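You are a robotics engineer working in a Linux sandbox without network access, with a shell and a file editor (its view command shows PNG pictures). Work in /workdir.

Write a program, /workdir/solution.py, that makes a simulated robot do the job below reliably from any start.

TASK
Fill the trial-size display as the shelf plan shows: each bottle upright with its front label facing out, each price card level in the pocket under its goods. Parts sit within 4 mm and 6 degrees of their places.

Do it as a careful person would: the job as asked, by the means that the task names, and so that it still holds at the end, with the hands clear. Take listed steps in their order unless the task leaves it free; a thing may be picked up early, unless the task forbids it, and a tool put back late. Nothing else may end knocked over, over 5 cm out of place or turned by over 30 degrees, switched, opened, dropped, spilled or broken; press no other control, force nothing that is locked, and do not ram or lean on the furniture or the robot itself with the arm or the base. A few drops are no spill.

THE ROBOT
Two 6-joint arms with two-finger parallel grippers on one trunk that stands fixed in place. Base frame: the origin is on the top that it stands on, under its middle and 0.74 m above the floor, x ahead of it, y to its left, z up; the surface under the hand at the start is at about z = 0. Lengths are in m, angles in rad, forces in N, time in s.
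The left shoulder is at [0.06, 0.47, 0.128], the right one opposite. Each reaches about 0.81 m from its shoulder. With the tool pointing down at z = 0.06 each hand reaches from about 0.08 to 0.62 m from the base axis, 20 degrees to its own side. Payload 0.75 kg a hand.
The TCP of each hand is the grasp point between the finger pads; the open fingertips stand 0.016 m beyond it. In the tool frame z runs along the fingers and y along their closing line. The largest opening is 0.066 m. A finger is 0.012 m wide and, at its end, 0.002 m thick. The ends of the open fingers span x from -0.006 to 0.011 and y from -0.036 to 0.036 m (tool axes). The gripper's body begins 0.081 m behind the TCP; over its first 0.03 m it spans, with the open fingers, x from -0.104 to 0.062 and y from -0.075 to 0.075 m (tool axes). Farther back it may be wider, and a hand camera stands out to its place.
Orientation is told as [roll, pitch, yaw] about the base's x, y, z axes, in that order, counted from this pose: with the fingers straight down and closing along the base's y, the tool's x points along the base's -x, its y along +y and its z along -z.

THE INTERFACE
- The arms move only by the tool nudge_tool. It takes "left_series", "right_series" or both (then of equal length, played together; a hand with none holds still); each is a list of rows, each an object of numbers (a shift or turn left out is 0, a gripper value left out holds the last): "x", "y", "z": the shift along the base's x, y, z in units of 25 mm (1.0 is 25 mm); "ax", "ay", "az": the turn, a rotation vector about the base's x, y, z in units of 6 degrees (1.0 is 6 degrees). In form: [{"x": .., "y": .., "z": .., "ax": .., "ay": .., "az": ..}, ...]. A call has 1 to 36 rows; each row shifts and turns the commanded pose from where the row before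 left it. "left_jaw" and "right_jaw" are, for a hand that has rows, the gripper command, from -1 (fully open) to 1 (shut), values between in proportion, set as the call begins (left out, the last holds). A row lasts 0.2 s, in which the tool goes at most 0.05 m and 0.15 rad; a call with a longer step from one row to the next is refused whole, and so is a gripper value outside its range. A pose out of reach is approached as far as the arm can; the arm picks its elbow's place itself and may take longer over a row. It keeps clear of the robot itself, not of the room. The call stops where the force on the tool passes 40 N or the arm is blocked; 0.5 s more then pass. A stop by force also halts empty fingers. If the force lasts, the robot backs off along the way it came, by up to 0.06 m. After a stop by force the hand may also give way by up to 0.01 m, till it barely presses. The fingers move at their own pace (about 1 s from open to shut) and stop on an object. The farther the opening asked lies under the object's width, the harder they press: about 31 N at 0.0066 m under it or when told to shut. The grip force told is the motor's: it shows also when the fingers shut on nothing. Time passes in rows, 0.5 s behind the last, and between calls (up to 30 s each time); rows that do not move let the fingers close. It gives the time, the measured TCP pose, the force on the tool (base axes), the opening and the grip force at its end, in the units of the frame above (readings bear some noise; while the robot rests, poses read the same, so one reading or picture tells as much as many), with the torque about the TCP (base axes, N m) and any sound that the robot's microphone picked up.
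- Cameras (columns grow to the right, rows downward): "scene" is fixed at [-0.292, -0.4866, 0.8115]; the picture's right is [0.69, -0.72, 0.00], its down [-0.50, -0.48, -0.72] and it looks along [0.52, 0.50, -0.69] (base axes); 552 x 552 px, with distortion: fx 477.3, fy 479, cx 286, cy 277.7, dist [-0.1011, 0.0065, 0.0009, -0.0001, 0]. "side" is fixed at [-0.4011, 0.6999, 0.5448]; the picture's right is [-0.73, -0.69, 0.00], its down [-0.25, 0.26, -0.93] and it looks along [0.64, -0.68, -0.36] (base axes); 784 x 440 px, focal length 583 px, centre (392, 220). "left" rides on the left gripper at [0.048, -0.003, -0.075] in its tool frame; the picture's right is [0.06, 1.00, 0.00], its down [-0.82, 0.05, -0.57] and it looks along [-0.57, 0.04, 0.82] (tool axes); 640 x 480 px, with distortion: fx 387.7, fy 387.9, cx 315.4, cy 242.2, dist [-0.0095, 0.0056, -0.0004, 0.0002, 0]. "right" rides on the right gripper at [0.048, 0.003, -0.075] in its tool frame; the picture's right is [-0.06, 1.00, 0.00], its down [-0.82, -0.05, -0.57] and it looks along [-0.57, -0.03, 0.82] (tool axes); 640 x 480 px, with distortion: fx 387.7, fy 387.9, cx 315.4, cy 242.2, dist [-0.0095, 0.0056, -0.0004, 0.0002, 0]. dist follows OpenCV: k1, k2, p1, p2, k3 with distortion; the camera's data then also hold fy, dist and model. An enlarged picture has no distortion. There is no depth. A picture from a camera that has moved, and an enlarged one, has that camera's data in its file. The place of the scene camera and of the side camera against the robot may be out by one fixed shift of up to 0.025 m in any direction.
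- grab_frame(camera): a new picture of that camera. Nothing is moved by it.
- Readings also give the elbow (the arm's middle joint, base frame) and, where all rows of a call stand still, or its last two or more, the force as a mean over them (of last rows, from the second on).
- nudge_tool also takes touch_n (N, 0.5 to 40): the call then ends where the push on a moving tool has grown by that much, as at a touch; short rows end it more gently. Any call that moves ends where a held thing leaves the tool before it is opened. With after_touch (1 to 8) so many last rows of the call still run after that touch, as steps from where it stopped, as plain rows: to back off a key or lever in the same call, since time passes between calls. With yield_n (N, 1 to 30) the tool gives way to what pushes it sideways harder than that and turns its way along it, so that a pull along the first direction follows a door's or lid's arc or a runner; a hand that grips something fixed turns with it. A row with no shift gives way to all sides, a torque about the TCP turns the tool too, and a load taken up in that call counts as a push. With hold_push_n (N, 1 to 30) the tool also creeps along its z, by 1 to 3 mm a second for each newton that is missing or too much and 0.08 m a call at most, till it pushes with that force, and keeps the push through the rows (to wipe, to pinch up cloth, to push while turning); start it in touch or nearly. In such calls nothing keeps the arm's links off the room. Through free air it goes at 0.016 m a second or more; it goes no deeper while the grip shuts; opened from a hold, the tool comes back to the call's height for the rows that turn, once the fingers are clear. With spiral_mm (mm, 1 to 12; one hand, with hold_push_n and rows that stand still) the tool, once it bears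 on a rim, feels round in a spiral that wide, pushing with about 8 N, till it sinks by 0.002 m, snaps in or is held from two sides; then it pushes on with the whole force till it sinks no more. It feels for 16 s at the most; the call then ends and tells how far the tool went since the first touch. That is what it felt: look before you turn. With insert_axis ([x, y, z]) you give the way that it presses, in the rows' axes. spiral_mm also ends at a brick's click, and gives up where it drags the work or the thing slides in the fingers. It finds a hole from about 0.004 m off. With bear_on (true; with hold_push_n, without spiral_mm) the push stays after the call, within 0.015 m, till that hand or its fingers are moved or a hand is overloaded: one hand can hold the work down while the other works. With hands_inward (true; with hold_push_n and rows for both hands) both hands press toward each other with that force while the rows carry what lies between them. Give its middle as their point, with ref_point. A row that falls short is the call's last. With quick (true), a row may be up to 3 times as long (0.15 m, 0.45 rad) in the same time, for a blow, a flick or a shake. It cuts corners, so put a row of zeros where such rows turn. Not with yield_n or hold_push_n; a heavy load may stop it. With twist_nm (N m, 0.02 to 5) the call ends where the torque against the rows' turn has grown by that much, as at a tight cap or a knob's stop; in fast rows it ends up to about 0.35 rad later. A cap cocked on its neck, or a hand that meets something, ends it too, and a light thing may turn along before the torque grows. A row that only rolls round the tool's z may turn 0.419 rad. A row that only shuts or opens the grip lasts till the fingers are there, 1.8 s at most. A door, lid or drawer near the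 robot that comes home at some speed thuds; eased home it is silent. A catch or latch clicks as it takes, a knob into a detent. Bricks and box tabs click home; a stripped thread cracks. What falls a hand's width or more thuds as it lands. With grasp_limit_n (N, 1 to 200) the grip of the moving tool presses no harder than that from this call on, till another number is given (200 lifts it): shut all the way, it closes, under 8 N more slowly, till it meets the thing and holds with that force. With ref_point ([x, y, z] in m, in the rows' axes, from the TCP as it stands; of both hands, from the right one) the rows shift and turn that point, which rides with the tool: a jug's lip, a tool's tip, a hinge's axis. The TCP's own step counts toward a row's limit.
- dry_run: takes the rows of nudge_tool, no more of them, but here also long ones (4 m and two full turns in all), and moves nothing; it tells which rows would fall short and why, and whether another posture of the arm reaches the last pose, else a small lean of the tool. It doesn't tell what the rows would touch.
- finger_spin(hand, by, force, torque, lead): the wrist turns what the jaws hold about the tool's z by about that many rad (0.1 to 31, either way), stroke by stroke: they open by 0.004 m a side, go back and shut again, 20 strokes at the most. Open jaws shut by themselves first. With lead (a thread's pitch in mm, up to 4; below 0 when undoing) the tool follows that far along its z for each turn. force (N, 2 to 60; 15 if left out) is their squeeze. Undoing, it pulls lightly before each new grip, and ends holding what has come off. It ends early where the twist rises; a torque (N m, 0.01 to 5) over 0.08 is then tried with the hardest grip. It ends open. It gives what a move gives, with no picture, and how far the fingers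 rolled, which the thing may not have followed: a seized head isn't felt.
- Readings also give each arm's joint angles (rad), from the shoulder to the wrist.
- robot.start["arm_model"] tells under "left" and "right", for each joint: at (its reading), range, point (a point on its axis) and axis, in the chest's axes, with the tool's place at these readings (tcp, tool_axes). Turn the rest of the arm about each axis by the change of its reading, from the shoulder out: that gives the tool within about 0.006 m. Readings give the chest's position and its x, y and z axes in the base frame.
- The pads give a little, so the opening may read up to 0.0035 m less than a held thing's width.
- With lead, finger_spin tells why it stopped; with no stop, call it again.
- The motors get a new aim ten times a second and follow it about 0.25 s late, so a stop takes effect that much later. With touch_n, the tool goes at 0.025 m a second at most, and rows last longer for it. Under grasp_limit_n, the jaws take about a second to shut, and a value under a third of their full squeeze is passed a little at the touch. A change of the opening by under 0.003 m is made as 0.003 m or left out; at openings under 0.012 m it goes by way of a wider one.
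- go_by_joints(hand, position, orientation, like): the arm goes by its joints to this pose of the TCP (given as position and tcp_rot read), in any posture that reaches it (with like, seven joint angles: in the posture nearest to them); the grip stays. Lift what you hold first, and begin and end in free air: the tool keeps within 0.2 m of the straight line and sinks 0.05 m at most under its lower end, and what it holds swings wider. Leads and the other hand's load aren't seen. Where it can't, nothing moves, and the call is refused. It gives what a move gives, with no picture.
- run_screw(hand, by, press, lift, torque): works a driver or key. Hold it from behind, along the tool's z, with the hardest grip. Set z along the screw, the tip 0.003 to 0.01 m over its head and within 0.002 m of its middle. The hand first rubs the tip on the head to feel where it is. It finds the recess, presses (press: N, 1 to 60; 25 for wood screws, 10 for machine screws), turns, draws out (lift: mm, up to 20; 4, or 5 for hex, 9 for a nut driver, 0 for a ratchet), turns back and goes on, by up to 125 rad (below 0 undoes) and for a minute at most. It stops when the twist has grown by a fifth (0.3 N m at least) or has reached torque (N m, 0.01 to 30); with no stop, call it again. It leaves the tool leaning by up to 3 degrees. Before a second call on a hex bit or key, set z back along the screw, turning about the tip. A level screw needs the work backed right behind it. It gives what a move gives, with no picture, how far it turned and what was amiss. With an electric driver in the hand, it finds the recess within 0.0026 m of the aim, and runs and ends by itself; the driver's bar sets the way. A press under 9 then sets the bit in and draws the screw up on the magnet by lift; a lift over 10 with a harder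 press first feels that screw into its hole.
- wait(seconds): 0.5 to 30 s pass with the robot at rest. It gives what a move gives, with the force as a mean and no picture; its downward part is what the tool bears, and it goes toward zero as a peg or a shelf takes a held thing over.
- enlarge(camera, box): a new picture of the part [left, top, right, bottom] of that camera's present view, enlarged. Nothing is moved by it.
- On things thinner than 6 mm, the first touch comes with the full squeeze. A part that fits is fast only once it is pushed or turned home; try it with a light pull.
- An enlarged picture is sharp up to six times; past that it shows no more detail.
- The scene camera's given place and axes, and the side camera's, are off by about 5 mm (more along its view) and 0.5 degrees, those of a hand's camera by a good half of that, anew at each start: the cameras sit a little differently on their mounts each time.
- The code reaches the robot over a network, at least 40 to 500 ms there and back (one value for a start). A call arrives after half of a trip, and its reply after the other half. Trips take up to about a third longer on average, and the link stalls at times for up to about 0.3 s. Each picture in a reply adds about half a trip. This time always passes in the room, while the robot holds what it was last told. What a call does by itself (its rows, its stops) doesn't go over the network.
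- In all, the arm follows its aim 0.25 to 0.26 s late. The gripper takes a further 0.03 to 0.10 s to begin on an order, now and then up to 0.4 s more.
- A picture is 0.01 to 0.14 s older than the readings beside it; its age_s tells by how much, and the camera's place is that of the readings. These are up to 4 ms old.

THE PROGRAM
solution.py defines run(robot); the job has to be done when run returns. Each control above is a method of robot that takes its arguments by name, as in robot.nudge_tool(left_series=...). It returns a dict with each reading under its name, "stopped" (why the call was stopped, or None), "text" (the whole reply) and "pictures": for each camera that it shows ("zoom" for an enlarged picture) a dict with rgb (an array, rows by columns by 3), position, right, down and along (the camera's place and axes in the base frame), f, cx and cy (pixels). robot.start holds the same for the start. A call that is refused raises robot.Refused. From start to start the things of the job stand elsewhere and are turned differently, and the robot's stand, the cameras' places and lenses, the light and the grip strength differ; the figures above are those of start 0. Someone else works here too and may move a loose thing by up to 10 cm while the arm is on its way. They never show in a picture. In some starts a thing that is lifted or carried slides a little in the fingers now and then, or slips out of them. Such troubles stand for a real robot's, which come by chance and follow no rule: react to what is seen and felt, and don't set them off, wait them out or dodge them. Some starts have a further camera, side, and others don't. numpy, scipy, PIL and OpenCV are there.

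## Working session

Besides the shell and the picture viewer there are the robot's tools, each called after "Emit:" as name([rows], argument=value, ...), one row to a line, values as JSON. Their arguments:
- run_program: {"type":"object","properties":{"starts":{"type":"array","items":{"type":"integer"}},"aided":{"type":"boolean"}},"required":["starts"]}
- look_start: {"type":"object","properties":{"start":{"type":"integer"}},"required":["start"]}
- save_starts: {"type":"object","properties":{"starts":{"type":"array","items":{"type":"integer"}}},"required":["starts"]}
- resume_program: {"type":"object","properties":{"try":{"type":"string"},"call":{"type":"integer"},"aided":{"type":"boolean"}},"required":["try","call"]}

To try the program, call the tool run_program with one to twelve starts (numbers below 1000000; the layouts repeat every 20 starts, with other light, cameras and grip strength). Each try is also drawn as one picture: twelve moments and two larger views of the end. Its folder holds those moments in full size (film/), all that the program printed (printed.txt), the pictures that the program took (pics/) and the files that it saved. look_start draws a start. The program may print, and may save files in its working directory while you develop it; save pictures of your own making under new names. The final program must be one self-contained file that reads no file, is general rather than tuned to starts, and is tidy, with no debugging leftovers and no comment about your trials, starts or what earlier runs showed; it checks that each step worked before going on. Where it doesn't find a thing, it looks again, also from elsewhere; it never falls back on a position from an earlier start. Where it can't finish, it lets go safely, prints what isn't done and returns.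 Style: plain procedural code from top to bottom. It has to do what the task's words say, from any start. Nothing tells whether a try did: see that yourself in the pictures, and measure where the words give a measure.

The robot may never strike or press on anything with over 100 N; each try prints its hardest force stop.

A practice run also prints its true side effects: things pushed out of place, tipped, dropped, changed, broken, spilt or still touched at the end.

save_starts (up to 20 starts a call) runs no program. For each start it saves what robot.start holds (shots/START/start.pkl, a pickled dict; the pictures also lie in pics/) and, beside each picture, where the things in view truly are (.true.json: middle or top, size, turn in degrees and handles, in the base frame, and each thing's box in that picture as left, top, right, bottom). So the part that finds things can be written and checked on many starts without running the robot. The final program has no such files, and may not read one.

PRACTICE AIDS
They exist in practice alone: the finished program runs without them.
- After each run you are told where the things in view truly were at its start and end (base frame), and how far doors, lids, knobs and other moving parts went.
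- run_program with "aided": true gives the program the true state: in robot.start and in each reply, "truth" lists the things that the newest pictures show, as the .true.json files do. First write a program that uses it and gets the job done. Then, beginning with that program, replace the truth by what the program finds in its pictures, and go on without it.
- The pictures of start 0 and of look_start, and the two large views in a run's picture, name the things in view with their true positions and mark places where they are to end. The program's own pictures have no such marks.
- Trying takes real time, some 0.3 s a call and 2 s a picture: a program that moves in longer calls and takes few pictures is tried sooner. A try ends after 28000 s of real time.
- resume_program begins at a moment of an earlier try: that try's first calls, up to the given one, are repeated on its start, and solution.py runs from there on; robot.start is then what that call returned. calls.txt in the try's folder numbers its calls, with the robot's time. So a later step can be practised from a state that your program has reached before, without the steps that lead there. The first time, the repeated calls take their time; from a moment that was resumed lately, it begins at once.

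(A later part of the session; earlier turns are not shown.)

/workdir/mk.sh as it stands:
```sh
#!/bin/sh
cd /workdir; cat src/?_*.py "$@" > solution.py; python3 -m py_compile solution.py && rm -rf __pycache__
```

```bash
cd /workdir; cat src/h_job.py; cat dev/dbg.py dev/lg.sh
```

```text
# ---------------------------------------------------------------- choosing moves

EASY, MOST_TRIES = 5, 10
# Where a card's foot is aimed, try by try, in mm from the middle of its pocket.
CARD_AIMS = [(-.5, -.3), (-.5, -.3), (-.5, -1.1), (-.5, .5), (-1.3, -.3), (.5, -.3), (-.5, -.3)]


def hover(tool):
    """The pose from which the hand goes down to this one, and to which it backs off."""
    return raised(tool, 30 * MM) @ pose(-25 * MM * UP)


def tool_costs(world, arm, part, hold, tools):
    """How awkward it is for the arm to have its fingers round the part at each of these tool poses; inf where it cannot."""
    q, hovering, lifted = [readings_for(arm, poses) for poses in (tools, hover(tools), raised(tools, part.model.lift))]
    spare = np.min([play(q), play(hovering), play(lifted)], 0)
    possible = (spare > 0) & (abs(tools[:, 2, 1]) < .15) & (tools[:, 2, 2] < .05)
    costs = np.full(len(tools), np.inf)
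    if possible.any():
        balls = arm_balls(arm, q[possible], hold.opening)
        balls[:, 10:, 3] += 6 * MM
        balls[:, :4, 3] -= 4 * MM
        room = room_around(np.hstack([balls, arm_balls(arm, hovering[possible], OPEN)]), obstacles(world, part), ROBOT_BALLS)
        pitch = np.arctan2(-tools[possible, 2, 0], -tools[possible, 2, 2])
        costs[possible] = np.where(room > 3 * MM, .008 / room, np.inf) + .12 / (spare[possible] + .06) + ((pitch - .05) / .45) ** 2
    return costs


def grasp_costs(world, part, hold, T):
    """For each arm, the cost of each of this hold's grasps on the part in the pose T."""
    return [tool_costs(world, arm, part, hold, T @ hold.grasps) for arm in world.arms]


def best_carry(world, part, hold, starts, target):
    """The best way to carry the part to target, given the costs of grasping it where it starts."""
    carries = []
    for arm, costs in zip(world.arms, starts):
        costs, usable = costs + min(part.failures, 3) * rng.random(len(costs)), np.isfinite(costs)
        if usable.any():
            costs[usable] += tool_costs(world, arm, part, hold, target @ hold.grasps[usable])
        carries.append(Record(cost=costs.min(), arm=arm, part=part, hold=hold, grasp=hold.grasps[costs.argmin()], target=target))
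    return cheapest(carries)


def cheapest(carries):
    return min(carries, key=lambda carry: carry.cost, default=Record(cost=np.inf))


def free_spots(world, part):
    """Poses, in random order, in which the bottle could stand on the top with room round it."""
    spots = standing(np.arange(.09, .56, .015), np.arange(*world.span, .015), [0])
    spots = spots[room_around(moved_balls(spots, balls_at([(0, 0, 66)], 0)), obstacles(world, part), ROBOT_BALLS) > 65 * MM]
    spots = spots[np.argsort(rng.random(len(spots)) * (.02 + abs(spots[:, 1, 3])) ** 2)]
    return spots @ pose(axes=about(2, rng.integers(24, size=len(spots)) * 15 * DEG))


def plan(world, part, place, away_from=None):
    """The next carry that brings the part to the place: straight there, or to a spot where it is taken anew.

    With away_from, the part is only put aside, clear of these points.
    """
    best, usual = cheapest([]), part.model.hold
    for hold in part.model.holds_lying if is_lying(part.T) else [usual]:
        starts = grasp_costs(world, part, hold, part.T)
        if away_from is None:
            best = cheapest([best, best_carry(world, part, hold, starts, place.T)])
        if best.cost > EASY and not is_card(part) and np.isfinite(starts).any():
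            spots = free_spots(world, part)
            if away_from is not None:
                spots = spots[length(spots[:, None, :3, 3] - away_from).min(1) > .17]
            for spot in np.vstack([spots[:90], spots[90::len(spots) // 30 + 1]]):
                carry = best_carry(world, part, hold, starts, spot)
                if carry.cost < best.cost:
                    onward = best_carry(world, part, usual, grasp_costs(world, part, usual, spot), place.T).cost
                    carry.cost += 2 + min(onward, 40 + 50 * abs(spot[1, 3]))
                    best = cheapest([best, carry])
    best.place = place
    return best


def suited(world, place):
    """The parts that could go to this place, the nearest first."""
    taken = [other.part for other in world.places if other is not place]
    parts = [part for part in world.parts if (part.sort, part.kind) == (place.sort, place.kind) and not among(part, taken)]
    return sorted(parts, key=lambda part: length(part.T[:3, 3] - place.T[:3, 3]))


def open_places(world):
    """Enter which part stands at which place; gives the places that still need work."""
    for place in world.places:
        place.part = None
        place.part = next((part for part in suited(world, place) if miss(part, place) < 5), None)
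    return [place for place in world.places if not (place.part and miss(place.part, place) < min(.55 + .05 * place.tries, .9))]


def make_room(world, cramped):
    """Carries that take standing bottles away from these parts and places: into the back row if they belong there."""
    points = np.array([point for part, place in cramped for point in [middle_of(part)] + is_card(part) * [place.T[:3, 3]]])
    for part in sorted(loose_bottles(world), key=lambda part: length(part.T[:3, 3] - points).min()):
        back, front = [place for place in world.places if (place.sort, place.kind) == (part.sort, part.kind)]
        if length(part.T[:3, 3] - points).min() < .16 and not is_lying(part.T):
            yield plan(world, part, front, points) if back.part else plan(world, part, back)


def offers(world, places):
    """Carries, best first. What needs most room goes first: lying bottles, cards, the back row, the front row."""
    cramped = [(part, place) for place in places for part in suited(world, place) if is_card(part) or is_lying(part.T)]
    if cramped:
        carries = [plan(world, part, place) for part, place in sorted(cramped, key=lambda pair: is_card(pair[0]))]
        yield from (carry for carry in carries if carry.cost < 2 * EASY)
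        yield from make_room(world, cramped)
        yield from carries
    for place in sorted(places, key=lambda place: (place.row, place.part is None, place.tries)):
        yield cheapest([plan(world, part, place) for part in ([place.part] if place.part else suited(world, place))])


def choose(world):
    places = [place for place in open_places(world) if place.tries < MOST_TRIES]
    return next((carry for carry in offers(world, places) if np.isfinite(carry.cost) and carry.place.tries < MOST_TRIES), None)


# ---------------------------------------------------------------- carrying

def measure(world, part, arm):
    """Find the part, which is at rest, from where the arm's hand is now."""
    found = locate(world, part, pictures_of(world, part, arm))
    if found.score < CONVINCING:
        raise Trouble('the %s is not to be seen where it was' % part.name)
    part.T = found.T
    take_bearings(arm, found.views[0])


def gripping(arm):
    return bool(arm.held) and abs(arm.gap - arm.hold.thickness) < 5 * MM


def measure_held(world, carry):
    """Find how the part sits in the fingers, and where it is."""
    arm, part = carry.arm, carry.part
    if not gripping(arm):
        raise Trouble('the %s is not in the fingers' % part.name)
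    views = pictures_of(world, part, arm)
    take_bearings(arm, views[0])
    tool = true_tool(arm, arm.q)
    axes = np.kron(np.eye(2), tool[:3, :3])
    play_in_hand = np.diag(np.square([3 * MM, .7 * MM, 3 * MM, .7 * DEG, 5 * DEG, .7 * DEG])) if is_card(part) else spread(4, 4, 4, 5)
    expected, covariance = tool @ inverse(carry.grasp), axes @ play_in_hand @ axes.T + views[0].covariance
    found = refit(world, part, views, tool @ arm.grip, expected, covariance)
    if found.score < PLAIN:
        swings = tool @ pose(carry.hold.pads, about(1, np.arange(-94.5, 95, 4.5) * DEG)) @ pose(-carry.hold.pads) @ inverse(carry.grasp)
        found = best_of([found] + [refit(world, part, views, T, T, covariance) for T in swings])
    if found.score < CONVINCING:
        raise Trouble('the %s is not to be seen in the fingers' % part.name)
    take_bearings(arm, found.views[0])
    part.T, arm.grip = found.T, inverse(true_tool(arm, arm.q)) @ found.T


def pick(world, carry):
    arm, part, planned = carry.arm, carry.part, carry.part.T
    park(world, other_arm(world, arm))
    set_fingers(world, arm, OPEN)
    travel(world, arm, hover(planned @ carry.grasp))
    settle(world, arm, hover(planned @ carry.grasp), 3 * MM)
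    measure(world, part, arm)
    tool, step = part.T @ carry.grasp, offset(part.T, planned)
    if length(step[:3]) > 12 * MM or length(step[3:]) > 12 * DEG:
        raise Trouble('the %s is not where it was' % part.name)
    set_fingers(world, arm, carry.hold.opening)
    settle(world, arm, raised(tool, 25 * MM), 2 * MM)
    settle(world, arm, raised(tool, 3 * MM), 2 * MM)
    settle(world, arm, tool)
    set_fingers(world, arm, 0)
    arm.held, arm.hold, arm.grip, carry.origin = part, carry.hold, inverse(carry.grasp), part.T
    if not gripping(arm):
        raise Trouble('the fingers did not close on the %s' % part.name)
    if is_lying(part.T):
        glide(world, arm, raised(tool, 150 * MM))
        measure_held(world, carry)
    else:
        glide(world, arm, raised(tool, part.model.lift))


def line_up(world, carry, goal):
    """Correct the held part's pose until the cameras see it at goal."""
    for _ in range(4):
        settle(world, carry.arm, goal @ inverse(carry.arm.grip), .6 * MM)
        measure_held(world, carry)
        step = offset(carry.part.T, goal)
        if length(step[:2]) < MM and length(step[3:]) < 1.5 * DEG:
            break


def put(world, carry, target):
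    """Set the held part down: a card is first dipped into its slot, to see that it does not catch on the rim."""
    arm, part, model, helper = carry.arm, carry.part, carry.part.model, other_arm(world, carry.arm)
    exact = is_card(part) or target[2, 3] > .02
    park(world, helper)
    travel(world, arm, raised(target, model.lift) @ inverse(arm.grip))
    settle(world, arm, raised(target, model.lift) @ inverse(arm.grip), 3 * MM)
    if exact:
        travel(world, helper, vantage(world, helper, surface_of(Record(T=raised(target, model.poise), model=model))))
    measure_held(world, carry)
    for count, (x, y) in enumerate(CARD_AIMS):
        aim = target @ pose(np.array([x, y, 0]) * MM) if is_card(part) else target
        if exact:
            line_up(world, carry, raised(aim, model.poise))
        else:
            settle(world, arm, raised(aim, model.poise) @ inverse(arm.grip))
        glide(world, arm, raised(aim, model.dip) @ inverse(arm.grip), .1)
        measure_held(world, carry)
        step = offset(part.T, raised(target, max(model.dip, 0)))
        allowed = (2.5 if is_card(part) else 1.5 + .2 * count if exact else 8) * MM
        if length(step[:2]) < allowed and step[2] < 2.5 * MM and length(step[3:]) < 3.5 * DEG:
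            break
        glide(world, arm, raised(true_tool(arm, arm.q), model.poise - model.dip))
    else:
        raise Trouble('the %s does not go where it should' % part.name)
    if is_card(part):
        glide(world, arm, raised(aim, 8 * MM) @ inverse(arm.grip), .1)
        glide(world, arm, raised(aim, -2 * MM) @ inverse(arm.grip), .1)
    part.T = target if is_card(part) else pose(np.r_[part.T[:2, 3], target[2, 3]], about(2, heading(part.T)))
    let_go(world, arm)
    measure(world, part, arm)


def let_go(world, arm):
    arm.held = None
    set_fingers(world, arm, arm.hold.opening)
    tool = true_tool(arm, arm.q)
    glide(world, arm, raised(tool, 25 * MM))
    glide(world, arm, hover(tool))
    set_fingers(world, arm, OPEN)


def refuge(world, carry):
    """Where on the top the held bottle can best be stood as it is gripped."""
    part = carry.part
    spots = np.vstack([free_spots(world, part)[:800] for _ in range(4)])
    costs = tool_costs(world, carry.arm, part, carry.hold, spots @ inverse(carry.arm.grip)) + 5 * length(spots[:, :3, 3] - part.T[:3, 3])
    if not np.isfinite(costs).any():
        raise Trouble('there is nowhere to stand the %s' % part.name)
    return spots[costs.argmin()]


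def deliver(world, carry):
    """Put the held part at its target, or aside if it sits in the fingers in a way that does not allow that."""
    tool = carry.target @ inverse(carry.arm.grip)
    possible = is_card(carry.part) or np.isfinite(tool_costs(world, carry.arm, carry.part, carry.hold, tool[None])[0])
    put(world, carry, carry.target if possible else refuge(world, carry))


def put_back(world, carry):
    put(world, carry, carry.origin if is_card(carry.part) else refuge(world, carry))


def rise(world, arm):
    glide(world, arm, raised(true_tool(arm, arm.q), arm.held.model.lift))


def lower(world, arm):
    """Bring the held part straight down onto whatever is under it."""
    heights = -np.arange(0, .5, .002)
    room = room_around(moved_balls(raised(arm.held.T, heights), arm.held.model.balls), box_set(solids(world, arm.held)), ROBOT_BALLS)
    glide(world, arm, raised(true_tool(arm, arm.q), heights[np.argmax(room < 0)]), .15)


def recover(world, carry):
    """After a mishap, get the hand empty and clear, and find out where the part is."""
    arm, part = carry.arm, carry.part
    part.failures += 1
    for step in (deliver, deliver, put_back, put_back):
        if gripping(arm):
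            attempt(rise, world, arm)
            attempt(step, world, carry)
    if gripping(arm):
        attempt(lower, world, arm)
    if arm.held:
        attempt(let_go, world, arm)
    for each in (other_arm(world, arm), arm):
        attempt(park, world, each)
    find_again(world, part, all_pictures(world))


def fill(world):
    while carry := choose(world):
        carry.place.tries += 1
        if not (attempt(pick, world, carry) and attempt(deliver, world, carry)):
            attempt(recover, world, carry)
        open_places(world)
        attempt(watch, world)


def prepare(world):
    find_things(world, survey(world))


def run(robot):
    start = robot.start
    world = Record(robot=robot, arms=[make_arm(start, name) for name in SHOULDERS], parts=[], places=[],
                   display=Record(model=display_model(), T=pose()), fixtures=[],
                   no_go=[Record(T=pose(), model=Record(boxes=np.array([[(.1, -1, 0), (1, 1, .2)]])))])
    arms = {arm.name: arm for arm in world.arms}
    world.cameras = {name: make_camera(picture, arms.get(name)) for name, picture in start['pictures'].items()}
    if attempt(prepare, world):
        for _ in range(3):
            attempt(fill, world)
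            attempt(inspect, world)
            if not open_places(world):
                break
    for arm in world.arms:
        attempt(park, world, arm)
    if not world.places:
        print('Not done: nothing was put into the display.')
    for place in open_places(world):
        print('Not done: the %s %s %s.' % (place.kind, place.sort, ('in its pocket', 'in the back row', 'in the front row')[place.row]))


# ======== development hooks
import pickle, sys, time, traceback
LOG = []
DBG = Record(truth={}, n=0, t0=time.process_time(), time=0, out=open('log.txt', 'w'), tag='')
np.set_printoptions(linewidth=200, suppress=True, precision=1)
U6 = np.array([1e3] * 3 + [57.3] * 3)
def note(*a): print('%.0f' % DBG.time, *a, file=DBG.out, flush=True)
_print = print
def print(*a, **k):
    _print(*a, **k)
    if not k: note('PRINT', *a)
class Spy:
    def __init__(s, robot): s.robot, s.start = robot, robot.start; s.keep(robot.start)
    def keep(s, r):
        DBG.last = r; DBG.time = r.get('time', DBG.time); DBG.calls = getattr(DBG, 'calls', -1) + 1
        if r.get('pictures'): DBG.now = r.get('truth') or []
        for k in r:
            if 'sound' in k or 'heard' in k: note('SOUND', k, r[k])
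        if r.get('stopped') or any('reach' in k for k in r): note('STOP call', DBG.calls, r.get('stopped'), [(k, r[k]) for k in r if 'reach' in k or 'force' in k])
    def __getattr__(s, name):
        def call(**k):
            r = getattr(s.robot, name)(**k); s.keep(r); return r
        return call
_take = take
def take(world, name, middle=None, radius=0):
    v = _take(world, name, middle, radius); DBG.n += 1; v.n = DBG.n; v.truth = DBG.now; DBG.world = world
    cv2.imwrite('im%03d.jpg' % DBG.n, v.rgb[..., ::-1], [1, 93, cv2.IMWRITE_JPEG_SAMPLING_FACTOR, 0x111111])
    LOG.append(dict(n=DBG.n, name=name, T=v.T, focal=v.focal, centre=v.centre, balls=v.balls, covariance=v.covariance, q=getattr(v, 'q', None), time=DBG.time,
                    free=np.packbits(v.free), truth=DBG.now, tag=DBG.tag, display=world.display.T, call=DBG.calls, view=v,
                    arms={a.name: dict(q=a.q, gap=a.gap, errors=a.errors, mount=a.mount, held=a.held and a.held.name) for a in world.arms},
                    parts=[(p.sort, p.kind, p.T) for p in world.parts], fixtures=[f.T for f in world.fixtures]))
    flush(9)
    return v
def flush(keep):
    for d in LOG[:len(LOG) - keep]:
        if 'view' in d: v = d.pop('view'); d.update(T1=v.T, cov1=v.covariance)
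_settle = settle
def settle(world, arm, T, *a):
    c = DBG.calls; m0 = offset(true_tool(arm, arm.q), T) * U6; _settle(world, arm, T, *a)
    note('      settle', DBG.calls - c, m0, offset(true_tool(arm, arm.q), T) * U6, DBG.last.get(arm.name + '_contact_force'))
_set_fingers = set_fingers
def set_fingers(world, arm, gap):
    _set_fingers(world, arm, gap); note('      fingers %.1f -> %.1f' % (gap * 1e3, arm.gap * 1e3), DBG.last[arm.name + '_gripper_force'])
_choose = choose
def choose(world):
    t = time.process_time(); c = _choose(world)
    if c:
        G = c.target @ c.grasp
        note('CARRY call', DBG.calls, c.part.name, c.arm.name, 'cost %.1f thick %.0f' % (c.cost, c.hold.thickness * 1e3), c.part.T[:3, 3] * 1e3, '->', c.target[:3, 3] * 1e3, 'az %.0f pitch %.0f' % (heading(G) / DEG, np.arctan2(-G[2, 0], -G[2, 2]) / DEG), 'cpu %.1f' % (time.process_time() - t))
    else: note('NO CARRY')
    return c
_find_part = find_bottle
def find_bottle(world, part, views, near=None):
    t = time.process_time(); f = _find_part(world, part, views, near)
    note('  find', part.name, near is not None, describe(world, part, f, views), 'cpu %.1f' % (time.process_time() - t)); return f
def tell(what, world, part, f, views, expected):
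    if not hasattr(f, 'T'): return note(what, 'nothing')
    note(what, getattr(part, 'name', 'slot'), describe(world, part, f, views), 'moved', offset(f.T, expected) * U6, 'sd', np.sqrt(np.diag(f.covariance)) * U6, ' '.join('%s%d/%d' % (v.name[:2], b, a) for v, (a, b) in zip(views, f.support)))
_refit = refit
def refit(world, part, views, *a):
    f = _refit(world, part, views, *a); DBG.fits = getattr(DBG, 'fits', []) + [(f, views)] if DBG.tag else []
    if sys._getframe(1).f_code.co_name == 'check': DBG.cs.append('%s %.2f/%.1f' % (part.kind[:2], f.score, miss(part, f)))
    if getattr(DBG, 'all', 0): tell('   inspect', world, part, f, views, part.T)
    return f
_locate = locate
def locate(world, part, views):
    f = _locate(world, part, views); tell('   locate', world, part, f, views, part.T); return f
_measure_held = measure_held
def measure_held(world, carry):
    DBG.fits = []; T = carry.part.T; DBG.tag = carry.part.name + ' held'
    try: _measure_held(world, carry)
    finally:
        DBG.tag = ''
        if DBG.fits: f, views = max(DBG.fits, key=lambda e: e[0].score); tell('   held%d' % len(DBG.fits), world, carry.part, f, views, T); note('      to go', offset(f.T, carry.target) * U6)
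def describe(world, part, f, views):
    if not hasattr(f, 'T'): return 'nothing'
    s = 'im%d-%d score %.2f q %.2f col %.2f front %.1f at %s %.0f tilt %.0f' % (views[0].n, views[-1].n, f.score, quality(f), colour_score(f, f.views, box_set(solids(world, part))), f.front, f.T[:3, 3] * 1e3, heading(f.T) / DEG, np.arccos(min(f.T[2, 2], 1)) / DEG)
    if not hasattr(DBG, 'y0'):
        ys = [t['centre'][1] - dy for d in LOG[:12] for t in d['truth'] for k, dy in (('disinfectant price', .138), ('bathroom cleaner price', .046), ('floor cleaner price', -.046), ('toilet cleaner price', -.138)) if k in t['name']]
        if ys: DBG.y0 = np.median(ys)
    ts = [t for v in views for t in v.truth if getattr(part, 'kind', 'trial') in t['name'] and part.sort in t['name']]
    if ts and hasattr(DBG, 'y0'):
        F = world.display.T @ pose((-.3534, -DBG.y0, -.001)); mid = (inverse(F) @ f.T @ pose(part.model.middle[0]))
        t = min(ts, key=lambda t: length(mid[:3, 3] - t['centre']))
        s += ' | err %s yaw %.0f truetilt %d' % ((mid[:3, 3] - t['centre']) * 1e3, (heading(mid) / DEG - t['yaw'] - 90 + 180) % 360 - 180, t['tilt'])
    return s
_survey = survey
def survey(world):
    vs = _survey(world); note('survey', [(v.name, bool(v.sure)) for v in vs], world.display.T[:2, 3] * 1e3, '%.1f' % (heading(world.display.T) / DEG), [a.errors[:9] * 1e3 for a in world.arms]); return vs
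def final(world):
    ts = {(t['name'], tuple(t['centre'])): t for n in world.cameras for t in take(world, n).truth if 'trial' in t['name']}.values()
    for p in world.places:
        t = min([t for t in ts if p.kind in t['name'] and p.sort in t['name']], key=lambda t: abs(t['centre'][0] - (.2808, .3973, .3293)[p.row]), default=None)
        y = (inverse(world.display.T) @ p.T)[1, 3]
        note('FINAL', p.kind, p.row, 'tries', p.tries, 'miss %.2f' % (miss(p.part, p) if p.part else 99), t and (np.array(t['centre'])[:2] - [(.2808, .3973, .3293)[p.row], y + DBG.y0]) * 1e3, t and (t['centre'][2], t['yaw'] + 90, t['tilt']))
def attempt(step, *a):
    try: step(*a)
    except Exception as e:
        print('%s: %s' % (step.__name__, str(e)[:110]))
        if not isinstance(e, Trouble): traceback.print_exc(file=sys.stdout)
        return False
    return True
_check = check
def check(world, parts, views, tolerance):
    DBG.cs = []; _check(world, parts, views, tolerance); note('  watch', ' '.join(DBG.cs))
_inspect = inspect
def inspect(world):
    note('INSPECT'); DBG.all = True
    try: _inspect(world)
    finally: DBG.all = False
_find_again = find_again
def find_again(world, part, views):
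    note('  AGAIN', part.name); a, DBG.all = getattr(DBG, 'all', 0), False
    try: _find_again(world, part, views)
    finally: DBG.all = a
_run = run
def run(robot):
    try: _run(Spy(robot))
    except Exception: traceback.print_exc(file=sys.stdout)
    try: final(DBG.world)
    except Exception: traceback.print_exc(file=sys.stdout)
    flush(0); pickle.dump(LOG, open('log.pkl', 'wb')); print('mem', __import__('resource').getrusage(0).ru_maxrss // 1024, 'cpu %.0f' % (time.process_time() - DBG.t0), 'pics', DBG.n, 'calls', DBG.calls, 'time', DBG.time)
#!/bin/sh
# lg.sh run from to [width]
awk -v a=$2 -v b=$3 '$1>=a && $1<=b' /workdir/runs/$1/log.txt | grep -v "${SKIP:-settle\|  find\|fingers}" | sed 's/ sd \[[^]]*\]//; s/cleaner //; s/  */ /g; s/\[ /[/g; s/truetilt/tt/; s/ (the readings.*//; s/; the commanded.*//' | cut -c1-${4:-215}
```

```bash
cd /workdir; ./mk.sh dev/dbg.py; du -sh runs; df -h /workdir | tail -1
```

```text
2.7G	runs
/dev/vda        252G  4.8G   77G   6% /
```

Emit:
run_program(starts=[105,117,103,100,112,119], aided=true)

```text
start 105: the program ran to its end; ended at 2072 s after 1179 calls; force stops 0; side effects: none; picture: runs/019_start105/film.png
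truly, at the start (base frame, m): trial floor cleaner bottle middle [0.266, -0.212, 0.073], turned -68.0 degrees; trial floor cleaner bottle middle [0.382, 0.424, 0.073], turned -113.0 degrees; trial floor cleaner price card middle [0.202, 0.084, 0.031], turned -90.0 degrees; trial disinfectant bottle middle [0.223, 0.352, 0.023], turned 18.0 degrees; trial disinfectant bottle middle [0.481, -0.186, 0.066], turned 179.0 degrees; trial disinfectant price card middle [0.202, 0.268, 0.031], turned -90.0 degrees; trial toilet cleaner bottle middle [0.391, -0.091, 0.075], turned -109.0 degrees; trial toilet cleaner bottle middle [0.284, 0.387, 0.075], turned -91.0 degrees; trial toilet cleaner price card middle [0.202, -0.008, 0.031], turned -90.0 degrees; trial bathroom cleaner bottle middle [0.322, -0.11, 0.073], turned -6.0 degrees; trial bathroom cleaner bottle middle [0.47, 0.42, 0.073], turned -14.0 degrees; trial bathroom cleaner price card middle [0.202, 0.176, 0.031], turned -90.0 degrees; lavender tester bottle middle [0.3, -0.305, 0.046], turned -78.0 degrees; lime tester bottle middle [0.38, -0.305, 0.046], turned -110.0 degrees; sandal tester bottle middle [0.22, -0.305, 0.046], turned -82.0 degrees; shelf plan middle [0.571, 0.138, 0.133], turned -80.0 degrees
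truly, at the end (base frame, m): trial floor cleaner bottle middle [0.33, 0.264, 0.115], turned -90.0 degrees; trial floor cleaner bottle middle [0.399, 0.265, 0.145], turned -91.0 degrees; trial floor cleaner price card middle [0.281, 0.265, 0.038], turned -90.0 degrees; trial disinfectant bottle middle [0.397, 0.176, 0.138], turned -91.0 degrees; trial disinfectant bottle middle [0.331, 0.174, 0.108], turned -91.0 degrees; trial disinfectant price card middle [0.28, 0.175, 0.038], turned -90.0 degrees; trial toilet cleaner bottle middle [0.331, 0.087, 0.117], turned -90.0 degrees; trial toilet cleaner bottle middle [0.399, 0.085, 0.147], turned -90.0 degrees; trial toilet cleaner price card middle [0.281, 0.084, 0.038], turned -90.0 degrees; trial bathroom cleaner bottle middle [0.399, -0.003, 0.145], turned -89.0 degrees; trial bathroom cleaner bottle middle [0.331, -0.006, 0.115], turned -90.0 degrees; trial bathroom cleaner price card middle [0.28, -0.005, 0.038], turned -90.0 degrees; tester card middle [0.201, -0.56, 0.033], turned -90.0 degrees; green spray cap middle [0.235, -0.38, 0.013], turned -90.0 degrees; sandal tester bottle middle [0.22, -0.305, 0.046], turned -82.0 degrees; orange spray cap middle [0.295, -0.38, 0.013], turned -90.0 degrees
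pick: the disinfectant bottle is not where it was
mem 386 cpu 212 pics 414 calls 1179 time 2071.6

start 117: the program ran to its end; ended at 1973 s after 1264 calls; force stops 0; side effects: none; picture: runs/019_start117/film.png
truly, at the start (base frame, m): trial floor cleaner bottle middle [0.145, -0.008, 0.073], turned -59.0 degrees; trial floor cleaner bottle middle [0.389, 0.417, 0.073], turned -126.0 degrees; trial floor cleaner price card middle [0.202, 0.134, 0.031], turned -90.0 degrees; trial disinfectant bottle middle [0.23, 0.439, 0.023], turned 151.0 degrees; trial disinfectant bottle middle [0.541, -0.087, 0.066], turned 97.0 degrees; trial disinfectant price card middle [0.202, 0.318, 0.031], turned -90.0 degrees; trial toilet cleaner bottle middle [0.37, -0.131, 0.075], turned -106.0 degrees; trial toilet cleaner bottle middle [0.307, 0.452, 0.075], turned 100.0 degrees; trial toilet cleaner price card middle [0.202, 0.042, 0.031], turned -90.0 degrees; trial bathroom cleaner bottle middle [0.278, -0.041, 0.073], turned 103.0 degrees; trial bathroom cleaner bottle middle [0.499, 0.476, 0.073], turned -136.0 degrees; trial bathroom cleaner price card middle [0.202, 0.226, 0.031], turned -90.0 degrees; shelf plan middle [0.56, 0.185, 0.133], turned -95.0 degrees; lavender tester bottle middle [0.3, -0.255, 0.046], turned -78.0 degrees; sandal tester bottle middle [0.22, -0.255, 0.046], turned -82.0 degrees; lime tester bottle middle [0.38, -0.255, 0.046], turned -110.0 degrees
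truly, at the end (base frame, m): trial floor cleaner bottle middle [0.398, 0.315, 0.145], turned -90.0 degrees; trial floor cleaner bottle middle [0.33, 0.315, 0.115], turned -90.0 degrees; trial floor cleaner price card middle [0.281, 0.315, 0.038], turned -90.0 degrees; trial disinfectant bottle middle [0.398, 0.225, 0.138], turned -91.0 degrees; trial disinfectant bottle middle [0.33, 0.223, 0.108], turned -91.0 degrees; trial disinfectant price card middle [0.28, 0.224, 0.038], turned -90.0 degrees; trial toilet cleaner bottle middle [0.331, 0.135, 0.117], turned -89.0 degrees; trial toilet cleaner bottle middle [0.398, 0.135, 0.147], turned -91.0 degrees; trial toilet cleaner price card middle [0.281, 0.134, 0.038], turned -90.0 degrees; trial bathroom cleaner bottle middle [0.331, 0.045, 0.115], turned -90.0 degrees; trial bathroom cleaner bottle middle [0.397, 0.045, 0.145], turned -89.0 degrees; trial bathroom cleaner price card middle [0.28, 0.045, 0.038], turned -89.0 degrees; tester card middle [0.201, -0.51, 0.033], turned -90.0 degrees; green spray cap middle [0.235, -0.33, 0.013], turned -90.0 degrees; green scent cartridge middle [0.24, -0.7, 0.026], turned -90.0 degrees; orange spray cap middle [0.295, -0.33, 0.013], turned -90.0 degrees
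pick: the left arm stopped: out of reach
pick: the left arm stopped: out of reach
pick: the left arm stopped: out of reach
pick: the left arm stopped: out of reach
pick: the left arm stopped: out of reach
pick: the left arm stopped: out of reach
pick: the left arm stopped: out of reach
pick: the left arm stopped: out of reach
pick: the left arm stopped: out of reach
pick: the left arm stopped: out of reach
pick: the left arm stopped: out of reach
mem 366 cpu 179 pics 472 calls 1264 time 1972.8

start 103: the program ran to its end; ended at 1798 s after 1152 calls; force stops 0; side effects: none; picture: runs/019_start103/film.png
truly, at the start (base frame, m): trial floor cleaner bottle middle [0.21, -0.209, 0.073], turned -57.0 degrees; trial floor cleaner bottle middle [0.386, 0.381, 0.073], turned 141.0 degrees; trial floor cleaner price card middle [0.202, 0.034, 0.031], turned -90.0 degrees; trial disinfectant bottle middle [0.078, 0.223, 0.066], turned 68.0 degrees; trial disinfectant bottle middle [0.498, -0.204, 0.066], turned 174.0 degrees; trial disinfectant price card middle [0.202, 0.218, 0.031], turned -90.0 degrees; trial toilet cleaner bottle middle [0.368, -0.222, 0.075], turned -134.0 degrees; trial toilet cleaner bottle middle [0.283, 0.34, 0.075], turned -95.0 degrees; trial toilet cleaner price card middle [0.202, -0.058, 0.031], turned -90.0 degrees; trial bathroom cleaner bottle middle [0.246, -0.114, 0.073], turned 74.0 degrees; trial bathroom cleaner bottle middle [0.471, 0.371, 0.073], turned -157.0 degrees; trial bathroom cleaner price card middle [0.202, 0.126, 0.031], turned -90.0 degrees; lime tester bottle middle [0.38, -0.355, 0.046], turned -110.0 degrees; lavender tester bottle middle [0.3, -0.355, 0.046], turned -78.0 degrees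; purple spray cap middle [0.355, -0.43, 0.013], turned -90.0 degrees; sandal tester bottle middle [0.22, -0.355, 0.046], turned -82.0 degrees
truly, at the end (base frame, m): trial floor cleaner bottle middle [0.33, 0.214, 0.115], turned -91.0 degrees; trial floor cleaner bottle middle [0.399, 0.214, 0.145], turned -91.0 degrees; trial floor cleaner price card middle [0.281, 0.215, 0.038], turned -90.0 degrees; trial disinfectant bottle middle [0.398, 0.125, 0.138], turned -91.0 degrees; trial disinfectant bottle middle [0.329, 0.125, 0.108], turned -91.0 degrees; trial disinfectant price card middle [0.28, 0.125, 0.038], turned -90.0 degrees; trial toilet cleaner bottle middle [0.33, 0.036, 0.117], turned -90.0 degrees; trial toilet cleaner bottle middle [0.397, 0.036, 0.147], turned -90.0 degrees; trial toilet cleaner price card middle [0.281, 0.036, 0.038], turned -90.0 degrees; trial bathroom cleaner bottle middle [0.4, -0.054, 0.145], turned -90.0 degrees; trial bathroom cleaner bottle middle [0.33, -0.056, 0.115], turned -89.0 degrees; trial bathroom cleaner price card middle [0.28, -0.055, 0.038], turned -90.0 degrees; tester card middle [0.201, -0.61, 0.033], turned -90.0 degrees; green spray cap middle [0.235, -0.43, 0.013], turned -90.0 degrees; sandal tester bottle middle [0.22, -0.355, 0.046], turned -82.0 degrees; orange spray cap middle [0.295, -0.43, 0.013], turned -90.0 degrees
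mem 339 cpu 124 pics 384 calls 1152 time 1798.2

start 100: the program ran to its end; ended at 1951 s after 968 calls; force stops 0; side effects: none; picture: runs/019_start100/film.png
truly, at the start (base frame, m): trial floor cleaner bottle middle [0.073, -0.242, 0.073], turned 119.0 degrees; trial floor cleaner bottle middle [0.37, 0.285, 0.073], turned 94.0 degrees; trial floor cleaner price card middle [0.202, -0.066, 0.031], turned -90.0 degrees; trial disinfectant bottle middle [0.191, 0.272, 0.066], turned 12.0 degrees; trial disinfectant bottle middle [0.458, -0.311, 0.066], turned 177.0 degrees; trial disinfectant price card middle [0.202, 0.118, 0.031], turned -90.0 degrees; trial toilet cleaner bottle middle [0.369, -0.335, 0.075], turned -107.0 degrees; trial toilet cleaner bottle middle [0.3, 0.245, 0.075], turned -74.0 degrees; trial toilet cleaner price card middle [0.202, -0.158, 0.031], turned -90.0 degrees; trial bathroom cleaner bottle middle [0.238, -0.175, 0.073], turned 92.0 degrees; trial bathroom cleaner bottle middle [0.471, 0.286, 0.073], turned -152.0 degrees; trial bathroom cleaner price card middle [0.202, 0.026, 0.031], turned -90.0 degrees; lavender tester bottle middle [0.3, -0.455, 0.046], turned -78.0 degrees; lime tester bottle middle [0.38, -0.455, 0.046], turned -110.0 degrees; sandal tester bottle middle [0.22, -0.455, 0.046], turned -82.0 degrees; shelf plan middle [0.612, -0.023, 0.133], turned -90.0 degrees
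truly, at the end (base frame, m): trial floor cleaner bottle middle [0.33, 0.115, 0.115], turned -90.0 degrees; trial floor cleaner bottle middle [0.398, 0.115, 0.145], turned -90.0 degrees; trial floor cleaner price card middle [0.281, 0.115, 0.038], turned -90.0 degrees; trial disinfectant bottle middle [0.398, 0.024, 0.138], turned -90.0 degrees; trial disinfectant bottle middle [0.328, 0.025, 0.108], turned -90.0 degrees; trial disinfectant price card middle [0.28, 0.025, 0.038], turned -90.0 degrees; trial toilet cleaner bottle middle [0.399, -0.063, 0.147], turned -90.0 degrees; trial toilet cleaner bottle middle [0.329, -0.065, 0.117], turned -90.0 degrees; trial toilet cleaner price card middle [0.281, -0.066, 0.038], turned -90.0 degrees; trial bathroom cleaner bottle middle [0.4, -0.154, 0.145], turned -90.0 degrees; trial bathroom cleaner bottle middle [0.329, -0.154, 0.115], turned -91.0 degrees; trial bathroom cleaner price card middle [0.281, -0.155, 0.038], turned -90.0 degrees; sandal tester bottle middle [0.22, -0.455, 0.046], turned -82.0 degrees; green spray cap middle [0.235, -0.53, 0.013], turned -90.0 degrees; lavender tester bottle middle [0.3, -0.455, 0.046], turned -78.0 degrees; orange spray cap middle [0.295, -0.53, 0.013], turned -90.0 degrees
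mem 347 cpu 130 pics 326 calls 968 time 1949.9

start 112: the program ran to its end; ended at 1682 s after 1047 calls; force stops 0; side effects: none; picture: runs/019_start112/film.png
truly, at the start (base frame, m): trial floor cleaner bottle middle [0.094, -0.131, 0.073], turned -29.0 degrees; trial floor cleaner bottle middle [0.368, 0.311, 0.073], turned 59.0 degrees; trial floor cleaner price card middle [0.202, 0.034, 0.031], turned -90.0 degrees; trial disinfectant bottle middle [0.128, 0.221, 0.066], turned -127.0 degrees; trial disinfectant bottle middle [0.529, -0.19, 0.066], turned -158.0 degrees; trial disinfectant price card middle [0.202, 0.218, 0.031], turned -90.0 degrees; trial toilet cleaner bottle middle [0.357, -0.236, 0.075], turned -100.0 degrees; trial toilet cleaner bottle middle [0.296, 0.336, 0.075], turned -95.0 degrees; trial toilet cleaner price card middle [0.202, -0.058, 0.031], turned -90.0 degrees; trial bathroom cleaner bottle middle [0.248, -0.087, 0.073], turned 104.0 degrees; trial bathroom cleaner bottle middle [0.448, 0.381, 0.073], turned -139.0 degrees; trial bathroom cleaner price card middle [0.202, 0.126, 0.031], turned -90.0 degrees; lime tester bottle middle [0.38, -0.355, 0.046], turned -110.0 degrees; lavender tester bottle middle [0.3, -0.355, 0.046], turned -78.0 degrees; sandal tester bottle middle [0.22, -0.355, 0.046], turned -82.0 degrees; purple spray cap middle [0.355, -0.43, 0.013], turned -90.0 degrees
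truly, at the end (base frame, m): trial floor cleaner bottle middle [0.33, 0.215, 0.115], turned -90.0 degrees; trial floor cleaner bottle middle [0.398, 0.215, 0.145], turned -90.0 degrees; trial floor cleaner price card middle [0.281, 0.214, 0.038], turned -90.0 degrees; trial disinfectant bottle middle [0.398, 0.126, 0.138], turned -90.0 degrees; trial disinfectant bottle middle [0.329, 0.125, 0.108], turned -89.0 degrees; trial disinfectant price card middle [0.281, 0.125, 0.038], turned -90.0 degrees; trial toilet cleaner bottle middle [0.332, 0.036, 0.117], turned -90.0 degrees; trial toilet cleaner bottle middle [0.399, 0.035, 0.147], turned -90.0 degrees; trial toilet cleaner price card middle [0.281, 0.034, 0.038], turned -90.0 degrees; trial bathroom cleaner bottle middle [0.399, -0.054, 0.145], turned -90.0 degrees; trial bathroom cleaner bottle middle [0.329, -0.055, 0.115], turned -90.0 degrees; trial bathroom cleaner price card middle [0.28, -0.056, 0.038], turned -90.0 degrees; tester card middle [0.201, -0.61, 0.033], turned -90.0 degrees; green spray cap middle [0.235, -0.43, 0.013], turned -90.0 degrees; sandal tester bottle middle [0.22, -0.355, 0.046], turned -82.0 degrees; orange spray cap middle [0.295, -0.43, 0.013], turned -90.0 degrees
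pick: the left arm stopped: stopped in row 8 (left hand): the held thing left the tool; the commanded pose is now th
pick: the left arm stopped: stopped in row 9 (left hand): the held thing left the tool; the commanded pose is now th
mem 350 cpu 118 pics 371 calls 1047 time 1682.0

start 119: the program ran to its end; ended at 1724 s after 1026 calls; force stops 0; side effects: none; picture: runs/019_start119/film.png
truly, at the start (base frame, m): trial floor cleaner bottle middle [0.092, -0.112, 0.073], turned -34.0 degrees; trial floor cleaner bottle middle [0.384, 0.361, 0.073], turned 75.0 degrees; trial floor cleaner price card middle [0.202, 0.034, 0.031], turned -90.0 degrees; trial disinfectant bottle middle [0.099, 0.236, 0.066], turned 79.0 degrees; trial disinfectant bottle middle [0.47, -0.202, 0.066], turned -131.0 degrees; trial disinfectant price card middle [0.202, 0.218, 0.031], turned -90.0 degrees; trial toilet cleaner bottle middle [0.366, -0.207, 0.075], turned -108.0 degrees; trial toilet cleaner bottle middle [0.296, 0.329, 0.075], turned 33.0 degrees; trial toilet cleaner price card middle [0.202, -0.058, 0.031], turned -90.0 degrees; trial bathroom cleaner bottle middle [0.18, -0.158, 0.073], turned 110.0 degrees; trial bathroom cleaner bottle middle [0.458, 0.349, 0.073], turned -118.0 degrees; trial bathroom cleaner price card middle [0.202, 0.126, 0.031], turned -90.0 degrees; lavender tester bottle middle [0.3, -0.355, 0.046], turned -78.0 degrees; lime tester bottle middle [0.38, -0.355, 0.046], turned -110.0 degrees; sandal tester bottle middle [0.22, -0.355, 0.046], turned -82.0 degrees; purple spray cap middle [0.355, -0.43, 0.013], turned -90.0 degrees
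truly, at the end (base frame, m): trial floor cleaner bottle middle [0.33, 0.214, 0.115], turned -90.0 degrees; trial floor cleaner bottle middle [0.399, 0.215, 0.145], turned -90.0 degrees; trial floor cleaner price card middle [0.28, 0.215, 0.038], turned -90.0 degrees; trial disinfectant bottle middle [0.398, 0.124, 0.138], turned -90.0 degrees; trial disinfectant bottle middle [0.33, 0.124, 0.108], turned -90.0 degrees; trial disinfectant price card middle [0.281, 0.124, 0.038], turned -90.0 degrees; trial toilet cleaner bottle middle [0.33, 0.035, 0.117], turned -90.0 degrees; trial toilet cleaner bottle middle [0.399, 0.035, 0.147], turned -90.0 degrees; trial toilet cleaner price card middle [0.28, 0.035, 0.038], turned -90.0 degrees; trial bathroom cleaner bottle middle [0.397, -0.055, 0.145], turned -90.0 degrees; trial bathroom cleaner bottle middle [0.33, -0.054, 0.115], turned -90.0 degrees; trial bathroom cleaner price card middle [0.28, -0.055, 0.038], turned -90.0 degrees; tester card middle [0.201, -0.61, 0.033], turned -90.0 degrees; sandal tester bottle middle [0.22, -0.355, 0.046], turned -82.0 degrees; green spray cap middle [0.235, -0.43, 0.013], turned -90.0 degrees; orange spray cap middle [0.295, -0.43, 0.013], turned -90.0 degrees
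mem 352 cpu 116 pics 365 calls 1026 time 1724.0
```

```bash
cd /workdir; grep -n "CARRY\|STOP\|PRINT\|AGAIN\|SOUND\|FINAL" runs/019_start117/log.txt | sed 's/cleaner //; s/  */ /g' | cut -c1-330
```

```text
19:116 CARRY call 35 disinfectant bottle left cost 9.0 thick 45 [250.4 487.7 22.7] -> [385.3 215.8 71.2] az -15 pitch 60 cpu 0.7
24:142 STOP call 48 None [('left_contact_force', [0.5, -1.4, 4.6]), ('left_gripper_force', 0.0), ('left hand out of reach, approached as far as the arm can', "row 3 (row 3: the arm would meet the robot's body; short by 0.009 m and 0.017 rad)"), ('right_contact_force', [-0.3, -0.5, 0.0]), ('right_gripper_force', 0.1)]
25:142 PRINT pick: the left arm stopped: out of reach
26:152 AGAIN disinfectant bottle
29:155 CARRY call 62 disinfectant bottle left cost 9.2 thick 45 [250.4 488. 23. ] -> [385.3 215.8 71.2] az -15 pitch 60 cpu 1.4
34:173 STOP call 73 None [('left_contact_force', [0.1, -1.1, 3.9]), ('left_gripper_force', 0.0), ('left hand out of reach, approached as far as the arm can', "row 2 (row 2: the arm would meet the robot's body; short by 0.003 m and 0.017 rad)"), ('right_contact_force', [-0.4, 1.0, 0.1]), ('right_gripper_force', 0.0)]
35:173 PRINT pick: the left arm stopped: out of reach
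36:184 AGAIN disinfectant bottle
39:187 CARRY call 87 disinfectant bottle left cost 9.9 thick 45 [250.4 487.9 23. ] -> [385.3 215.8 71.2] az -15 pitch 60 cpu 1.4
41:198 STOP call 90 None [('left_contact_force', [-0.2, -1.0, 2.9]), ('left_gripper_force', 0.0), ('left hand out of reach, approached as far as the arm can', "row 11 (row 11: the arm would meet the robot's body; short by 0.003 m and 0.017 rad)"), ('right_contact_force', [0.7, -0.2, -0.6]), ('right_gripper_force', 0.0)]
42:198 PRINT pick: the left arm stopped: out of reach
43:208 AGAIN disinfectant bottle
46:211 CARRY call 104 disinfectant bottle left cost 10.0 thick 45 [250.1 488.1 23.1] -> [385.3 215.8 71.2] az -15 pitch 75 cpu 1.1
51:227 STOP call 115 None [('left_contact_force', [-0.7, -0.8, 3.7]), ('left_gripper_force', 0.1), ('left hand out of reach, approached as far as the arm can', "row 4 (row 4: the arm would meet the robot's body; short by 0.006 m and 0.0 rad)"), ('right_contact_force', [-0.4, 0.1, 0.2]), ('right_gripper_force', 0.0)]
52:227 PRINT pick: the left arm stopped: out of reach
53:237 AGAIN disinfectant bottle
56:240 CARRY call 129 disinfectant bottle left cost 8.9 thick 45 [250.3 488. 23. ] -> [317.3 215.8 41. ] az -15 pitch 60 cpu 0.9
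61:257 STOP call 140 None [('left_contact_force', [0.1, -1.9, 3.8]), ('left_gripper_force', 0.1), ('left hand out of reach, approached as far as the arm can', "row 2 (row 2: the arm would meet the robot's body; short by 0.004 m and 0.017 rad)"), ('right_contact_force', [0.4, -0.2, -1.3]), ('right_gripper_force', 0.0)]
62:257 PRINT pick: the left arm stopped: out of reach
63:267 AGAIN disinfectant bottle
66:270 CARRY call 154 disinfectant bottle left cost 9.6 thick 45 [250.1 488.1 23. ] -> [317.3 215.8 41. ] az -15 pitch 68 cpu 0.8
71:286 STOP call 165 None [('left_contact_force', [-0.4, -1.3, 3.0]), ('left_gripper_force', 0.1), ('left hand out of reach, approached as far as the arm can', "row 3 (row 3: the arm would meet the robot's body; short by 0.005 m and 0.0 rad)"), ('right_contact_force', [-0.5, 0.4, -0.3]), ('right_gripper_force', 0.1)]
72:286 PRINT pick: the left arm stopped: out of reach
73:296 AGAIN disinfectant bottle
76:299 CARRY call 179 disinfectant bottle left cost 9.0 thick 45 [250.4 488. 23.1] -> [385.3 215.8 71.2] az -15 pitch 60 cpu 1.1
81:316 STOP call 190 None [('left_contact_force', [-0.5, 0.0, 4.9]), ('left_gripper_force', 0.0), ('left hand out of reach, approached as far as the arm can', "row 2 (row 2: the arm would meet the robot's body; short by 0.005 m and 0.017 rad)"), ('right_contact_force', [-0.6, 0.5, 0.0]), ('right_gripper_force', 0.0)]
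82:316 PRINT pick: the left arm stopped: out of reach
83:327 AGAIN disinfectant bottle
86:330 CARRY call 204 disinfectant bottle left cost 9.0 thick 45 [250.4 488. 23.1] -> [385.3 215.8 71.2] az -15 pitch 60 cpu 1.6
91:347 STOP call 215 None [('left_contact_force', [-0.4, -2.1, 5.3]), ('left_gripper_force', 0.0), ('left hand out of reach, approached as far as the arm can', "row 2 (row 2: the arm would meet the robot's body; short by 0.005 m and 0.017 rad)"), ('right_contact_force', [0.2, 1.2, -0.7]), ('right_gripper_force', 0.0)]
92:347 PRINT pick: the left arm stopped: out of reach
93:357 AGAIN disinfectant bottle
96:360 CARRY call 229 disinfectant bottle left cost 9.3 thick 45 [250.4 487.9 23.1] -> [385.3 215.8 71.2] az -15 pitch 52 cpu 1.3
98:372 STOP call 232 None [('left_contact_force', [1.1, -2.5, 5.3]), ('left_gripper_force', 0.1), ('left hand out of reach, approached as far as the arm can', "row 22 (row 22: the arm would meet the robot's body; short by 0.004 m and 0.035 rad)"), ('right_contact_force', [0.1, -0.7, 0.1]), ('right_gripper_force', 0.2)]
99:372 PRINT pick: the left arm stopped: out of reach
100:382 AGAIN disinfectant bottle
103:385 CARRY call 246 disinfectant bottle left cost 9.5 thick 45 [250.3 488. 23.2] -> [385.3 215.8 71.2] az -15 pitch 60 cpu 1.2
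108:402 STOP call 257 None [('left_contact_force', [-0.3, 0.4, 5.3]), ('left_gripper_force', 0.1), ('left hand out of reach, approached as far as the arm can', "row 1 (row 1: the arm would meet the robot's body; short by 0.004 m and 0.017 rad)"), ('right_contact_force', [0.3, 0.1, -0.7]), ('right_gripper_force', 0.0)]
109:402 PRINT pick: the left arm stopped: out of reach
110:414 AGAIN disinfectant bottle
113:417 CARRY call 271 floor card left cost 2.7 thick 1 [190.1 124.1 4.1] -> [268.7 305.9 11.3] az 90 pitch 7 cpu 1.9
133:502 AGAIN floor bottle
138:523 CARRY call 331 disinfectant bottle left cost 9.7 thick 45 [250.4 488. 23.1] -> [385.3 215.8 71.2] az -15 pitch 52 cpu 0.8
140:542 STOP call 336 None [('left_contact_force', [2.8, -1.4, 2.3]), ('left_gripper_force', 0.1), ('left hand out of reach, approached as far as the arm can', "row 2 (row 2: the arm would meet the robot's body; short by 0.003 m and 0.0 rad)"), ('right_contact_force', [-1.4, 0.5, -1.4]), ('right_gripper_force', 0.1)]
141:542 PRINT pick: the left arm stopped: out of reach
142:552 AGAIN disinfectant bottle
145:555 CARRY call 350 disinfectant card left cost 2.4 thick 1 [189.4 308.1 4.3] -> [268.7 215.9 11.3] az 90 pitch -0 cpu 1.7
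166:656 CARRY call 413 disinfectant bottle left cost 8.0 thick 23 [250.4 488. 23.2] -> [385.3 215.8 71.2] az -15 pitch 52 cpu 0.9
199:808 CARRY call 520 toilet card left cost 3.3 thick 1 [191. 32.8 3.4] -> [268.7 125.9 11.3] az 90 pitch -7 cpu 0.0
220:906 CARRY call 578 bathroom card left cost 2.6 thick 1 [190.5 216.9 3.7] -> [268.6 35.9 11.3] az 90 pitch -0 cpu 0.0
241:997 CARRY call 635 floor bottle left cost 0.8 thick 24 [132.9 -19. -1.1] -> [385.3 305.8 71.2] az -75 pitch 7 cpu 0.1
265:1105 CARRY call 708 toilet bottle left cost 1.0 thick 22 [294.8 443.8 -0.7] -> [385.3 125.8 71.2] az -60 pitch 7 cpu 0.0
286:1211 CARRY call 772 bathroom bottle left cost 1.8 thick 24 [486.7 467.3 0.6] -> [385.2 35.8 71.2] az -45 pitch 15 cpu 3.7
310:1330 CARRY call 848 floor bottle left cost 0.8 thick 24 [377.3 408. 0.4] -> [317.3 305.8 41. ] az -0 pitch 7 cpu 0.0
331:1432 CARRY call 916 toilet bottle left cost 4.9 thick 22 [ 357.4 -141.3 -0.2] -> [317.3 125.8 41. ] az -45 pitch 38 cpu 0.0
362:1570 CARRY call 1019 bathroom bottle left cost 2.8 thick 24 [266. -51.6 -0.7] -> [317.2 35.8 41. ] az 30 pitch 22 cpu 0.0
383:1679 CARRY call 1088 disinfectant bottle right cost 5.5 thick 23 [528.1 -96.6 0.3] -> [120. 38.7 0. ] az 105 pitch 22 cpu 2.1
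402:1777 CARRY call 1144 disinfectant bottle left cost 0.8 thick 23 [120.8 38.3 -0.5] -> [317.3 215.8 41. ] az -15 pitch 7 cpu 0.0
431:1900 NO CARRY
443:1948 AGAIN bathroom card
449:1973 FINAL floor 0 tries 1 miss 0.28 [ 0.2 -0. ] (0.038, 0.0, 2)
450:1973 FINAL floor 1 tries 1 miss 0.26 [ 0.7 -0. ] (0.145, 0.0, 0)
451:1973 FINAL floor 2 tries 1 miss 0.22 [0.7 0. ] (0.115, 0.0, 0)
452:1973 FINAL disinfectant 0 tries 1 miss 0.46 [-0.8 -1. ] (0.038, 0.0, 0)
453:1973 FINAL disinfectant 1 tries 10 miss 0.26 [0.7 0. ] (0.138, -1.0, 0)
454:1973 FINAL disinfectant 2 tries 4 miss 0.50 [ 0.7 -2. ] (0.108, -1.0, 0)
455:1973 FINAL toilet 0 tries 1 miss 0.38 [ 0.2 -1. ] (0.038, 0.0, 2)
456:1973 FINAL toilet 1 tries 1 miss 0.23 [0.7 0. ] (0.147, -1.0, 0)
457:1973 FINAL toilet 2 tries 1 miss 0.23 [1.7 0. ] (0.117, 1.0, 0)
458:1973 FINAL bathroom 0 tries 1 miss 0.49 [-0.8 0. ] (0.038, 1.0, 0)
459:1973 FINAL bathroom 1 tries 1 miss 0.31 [-0.3 0. ] (0.145, 1.0, 0)
460:1973 FINAL bathroom 2 tries 1 miss 0.15 [1.7 0. ] (0.115, 0.0, 0)
461:1973 PRINT mem 366 cpu 179 pics 472 calls 1264 time 1972.8
```

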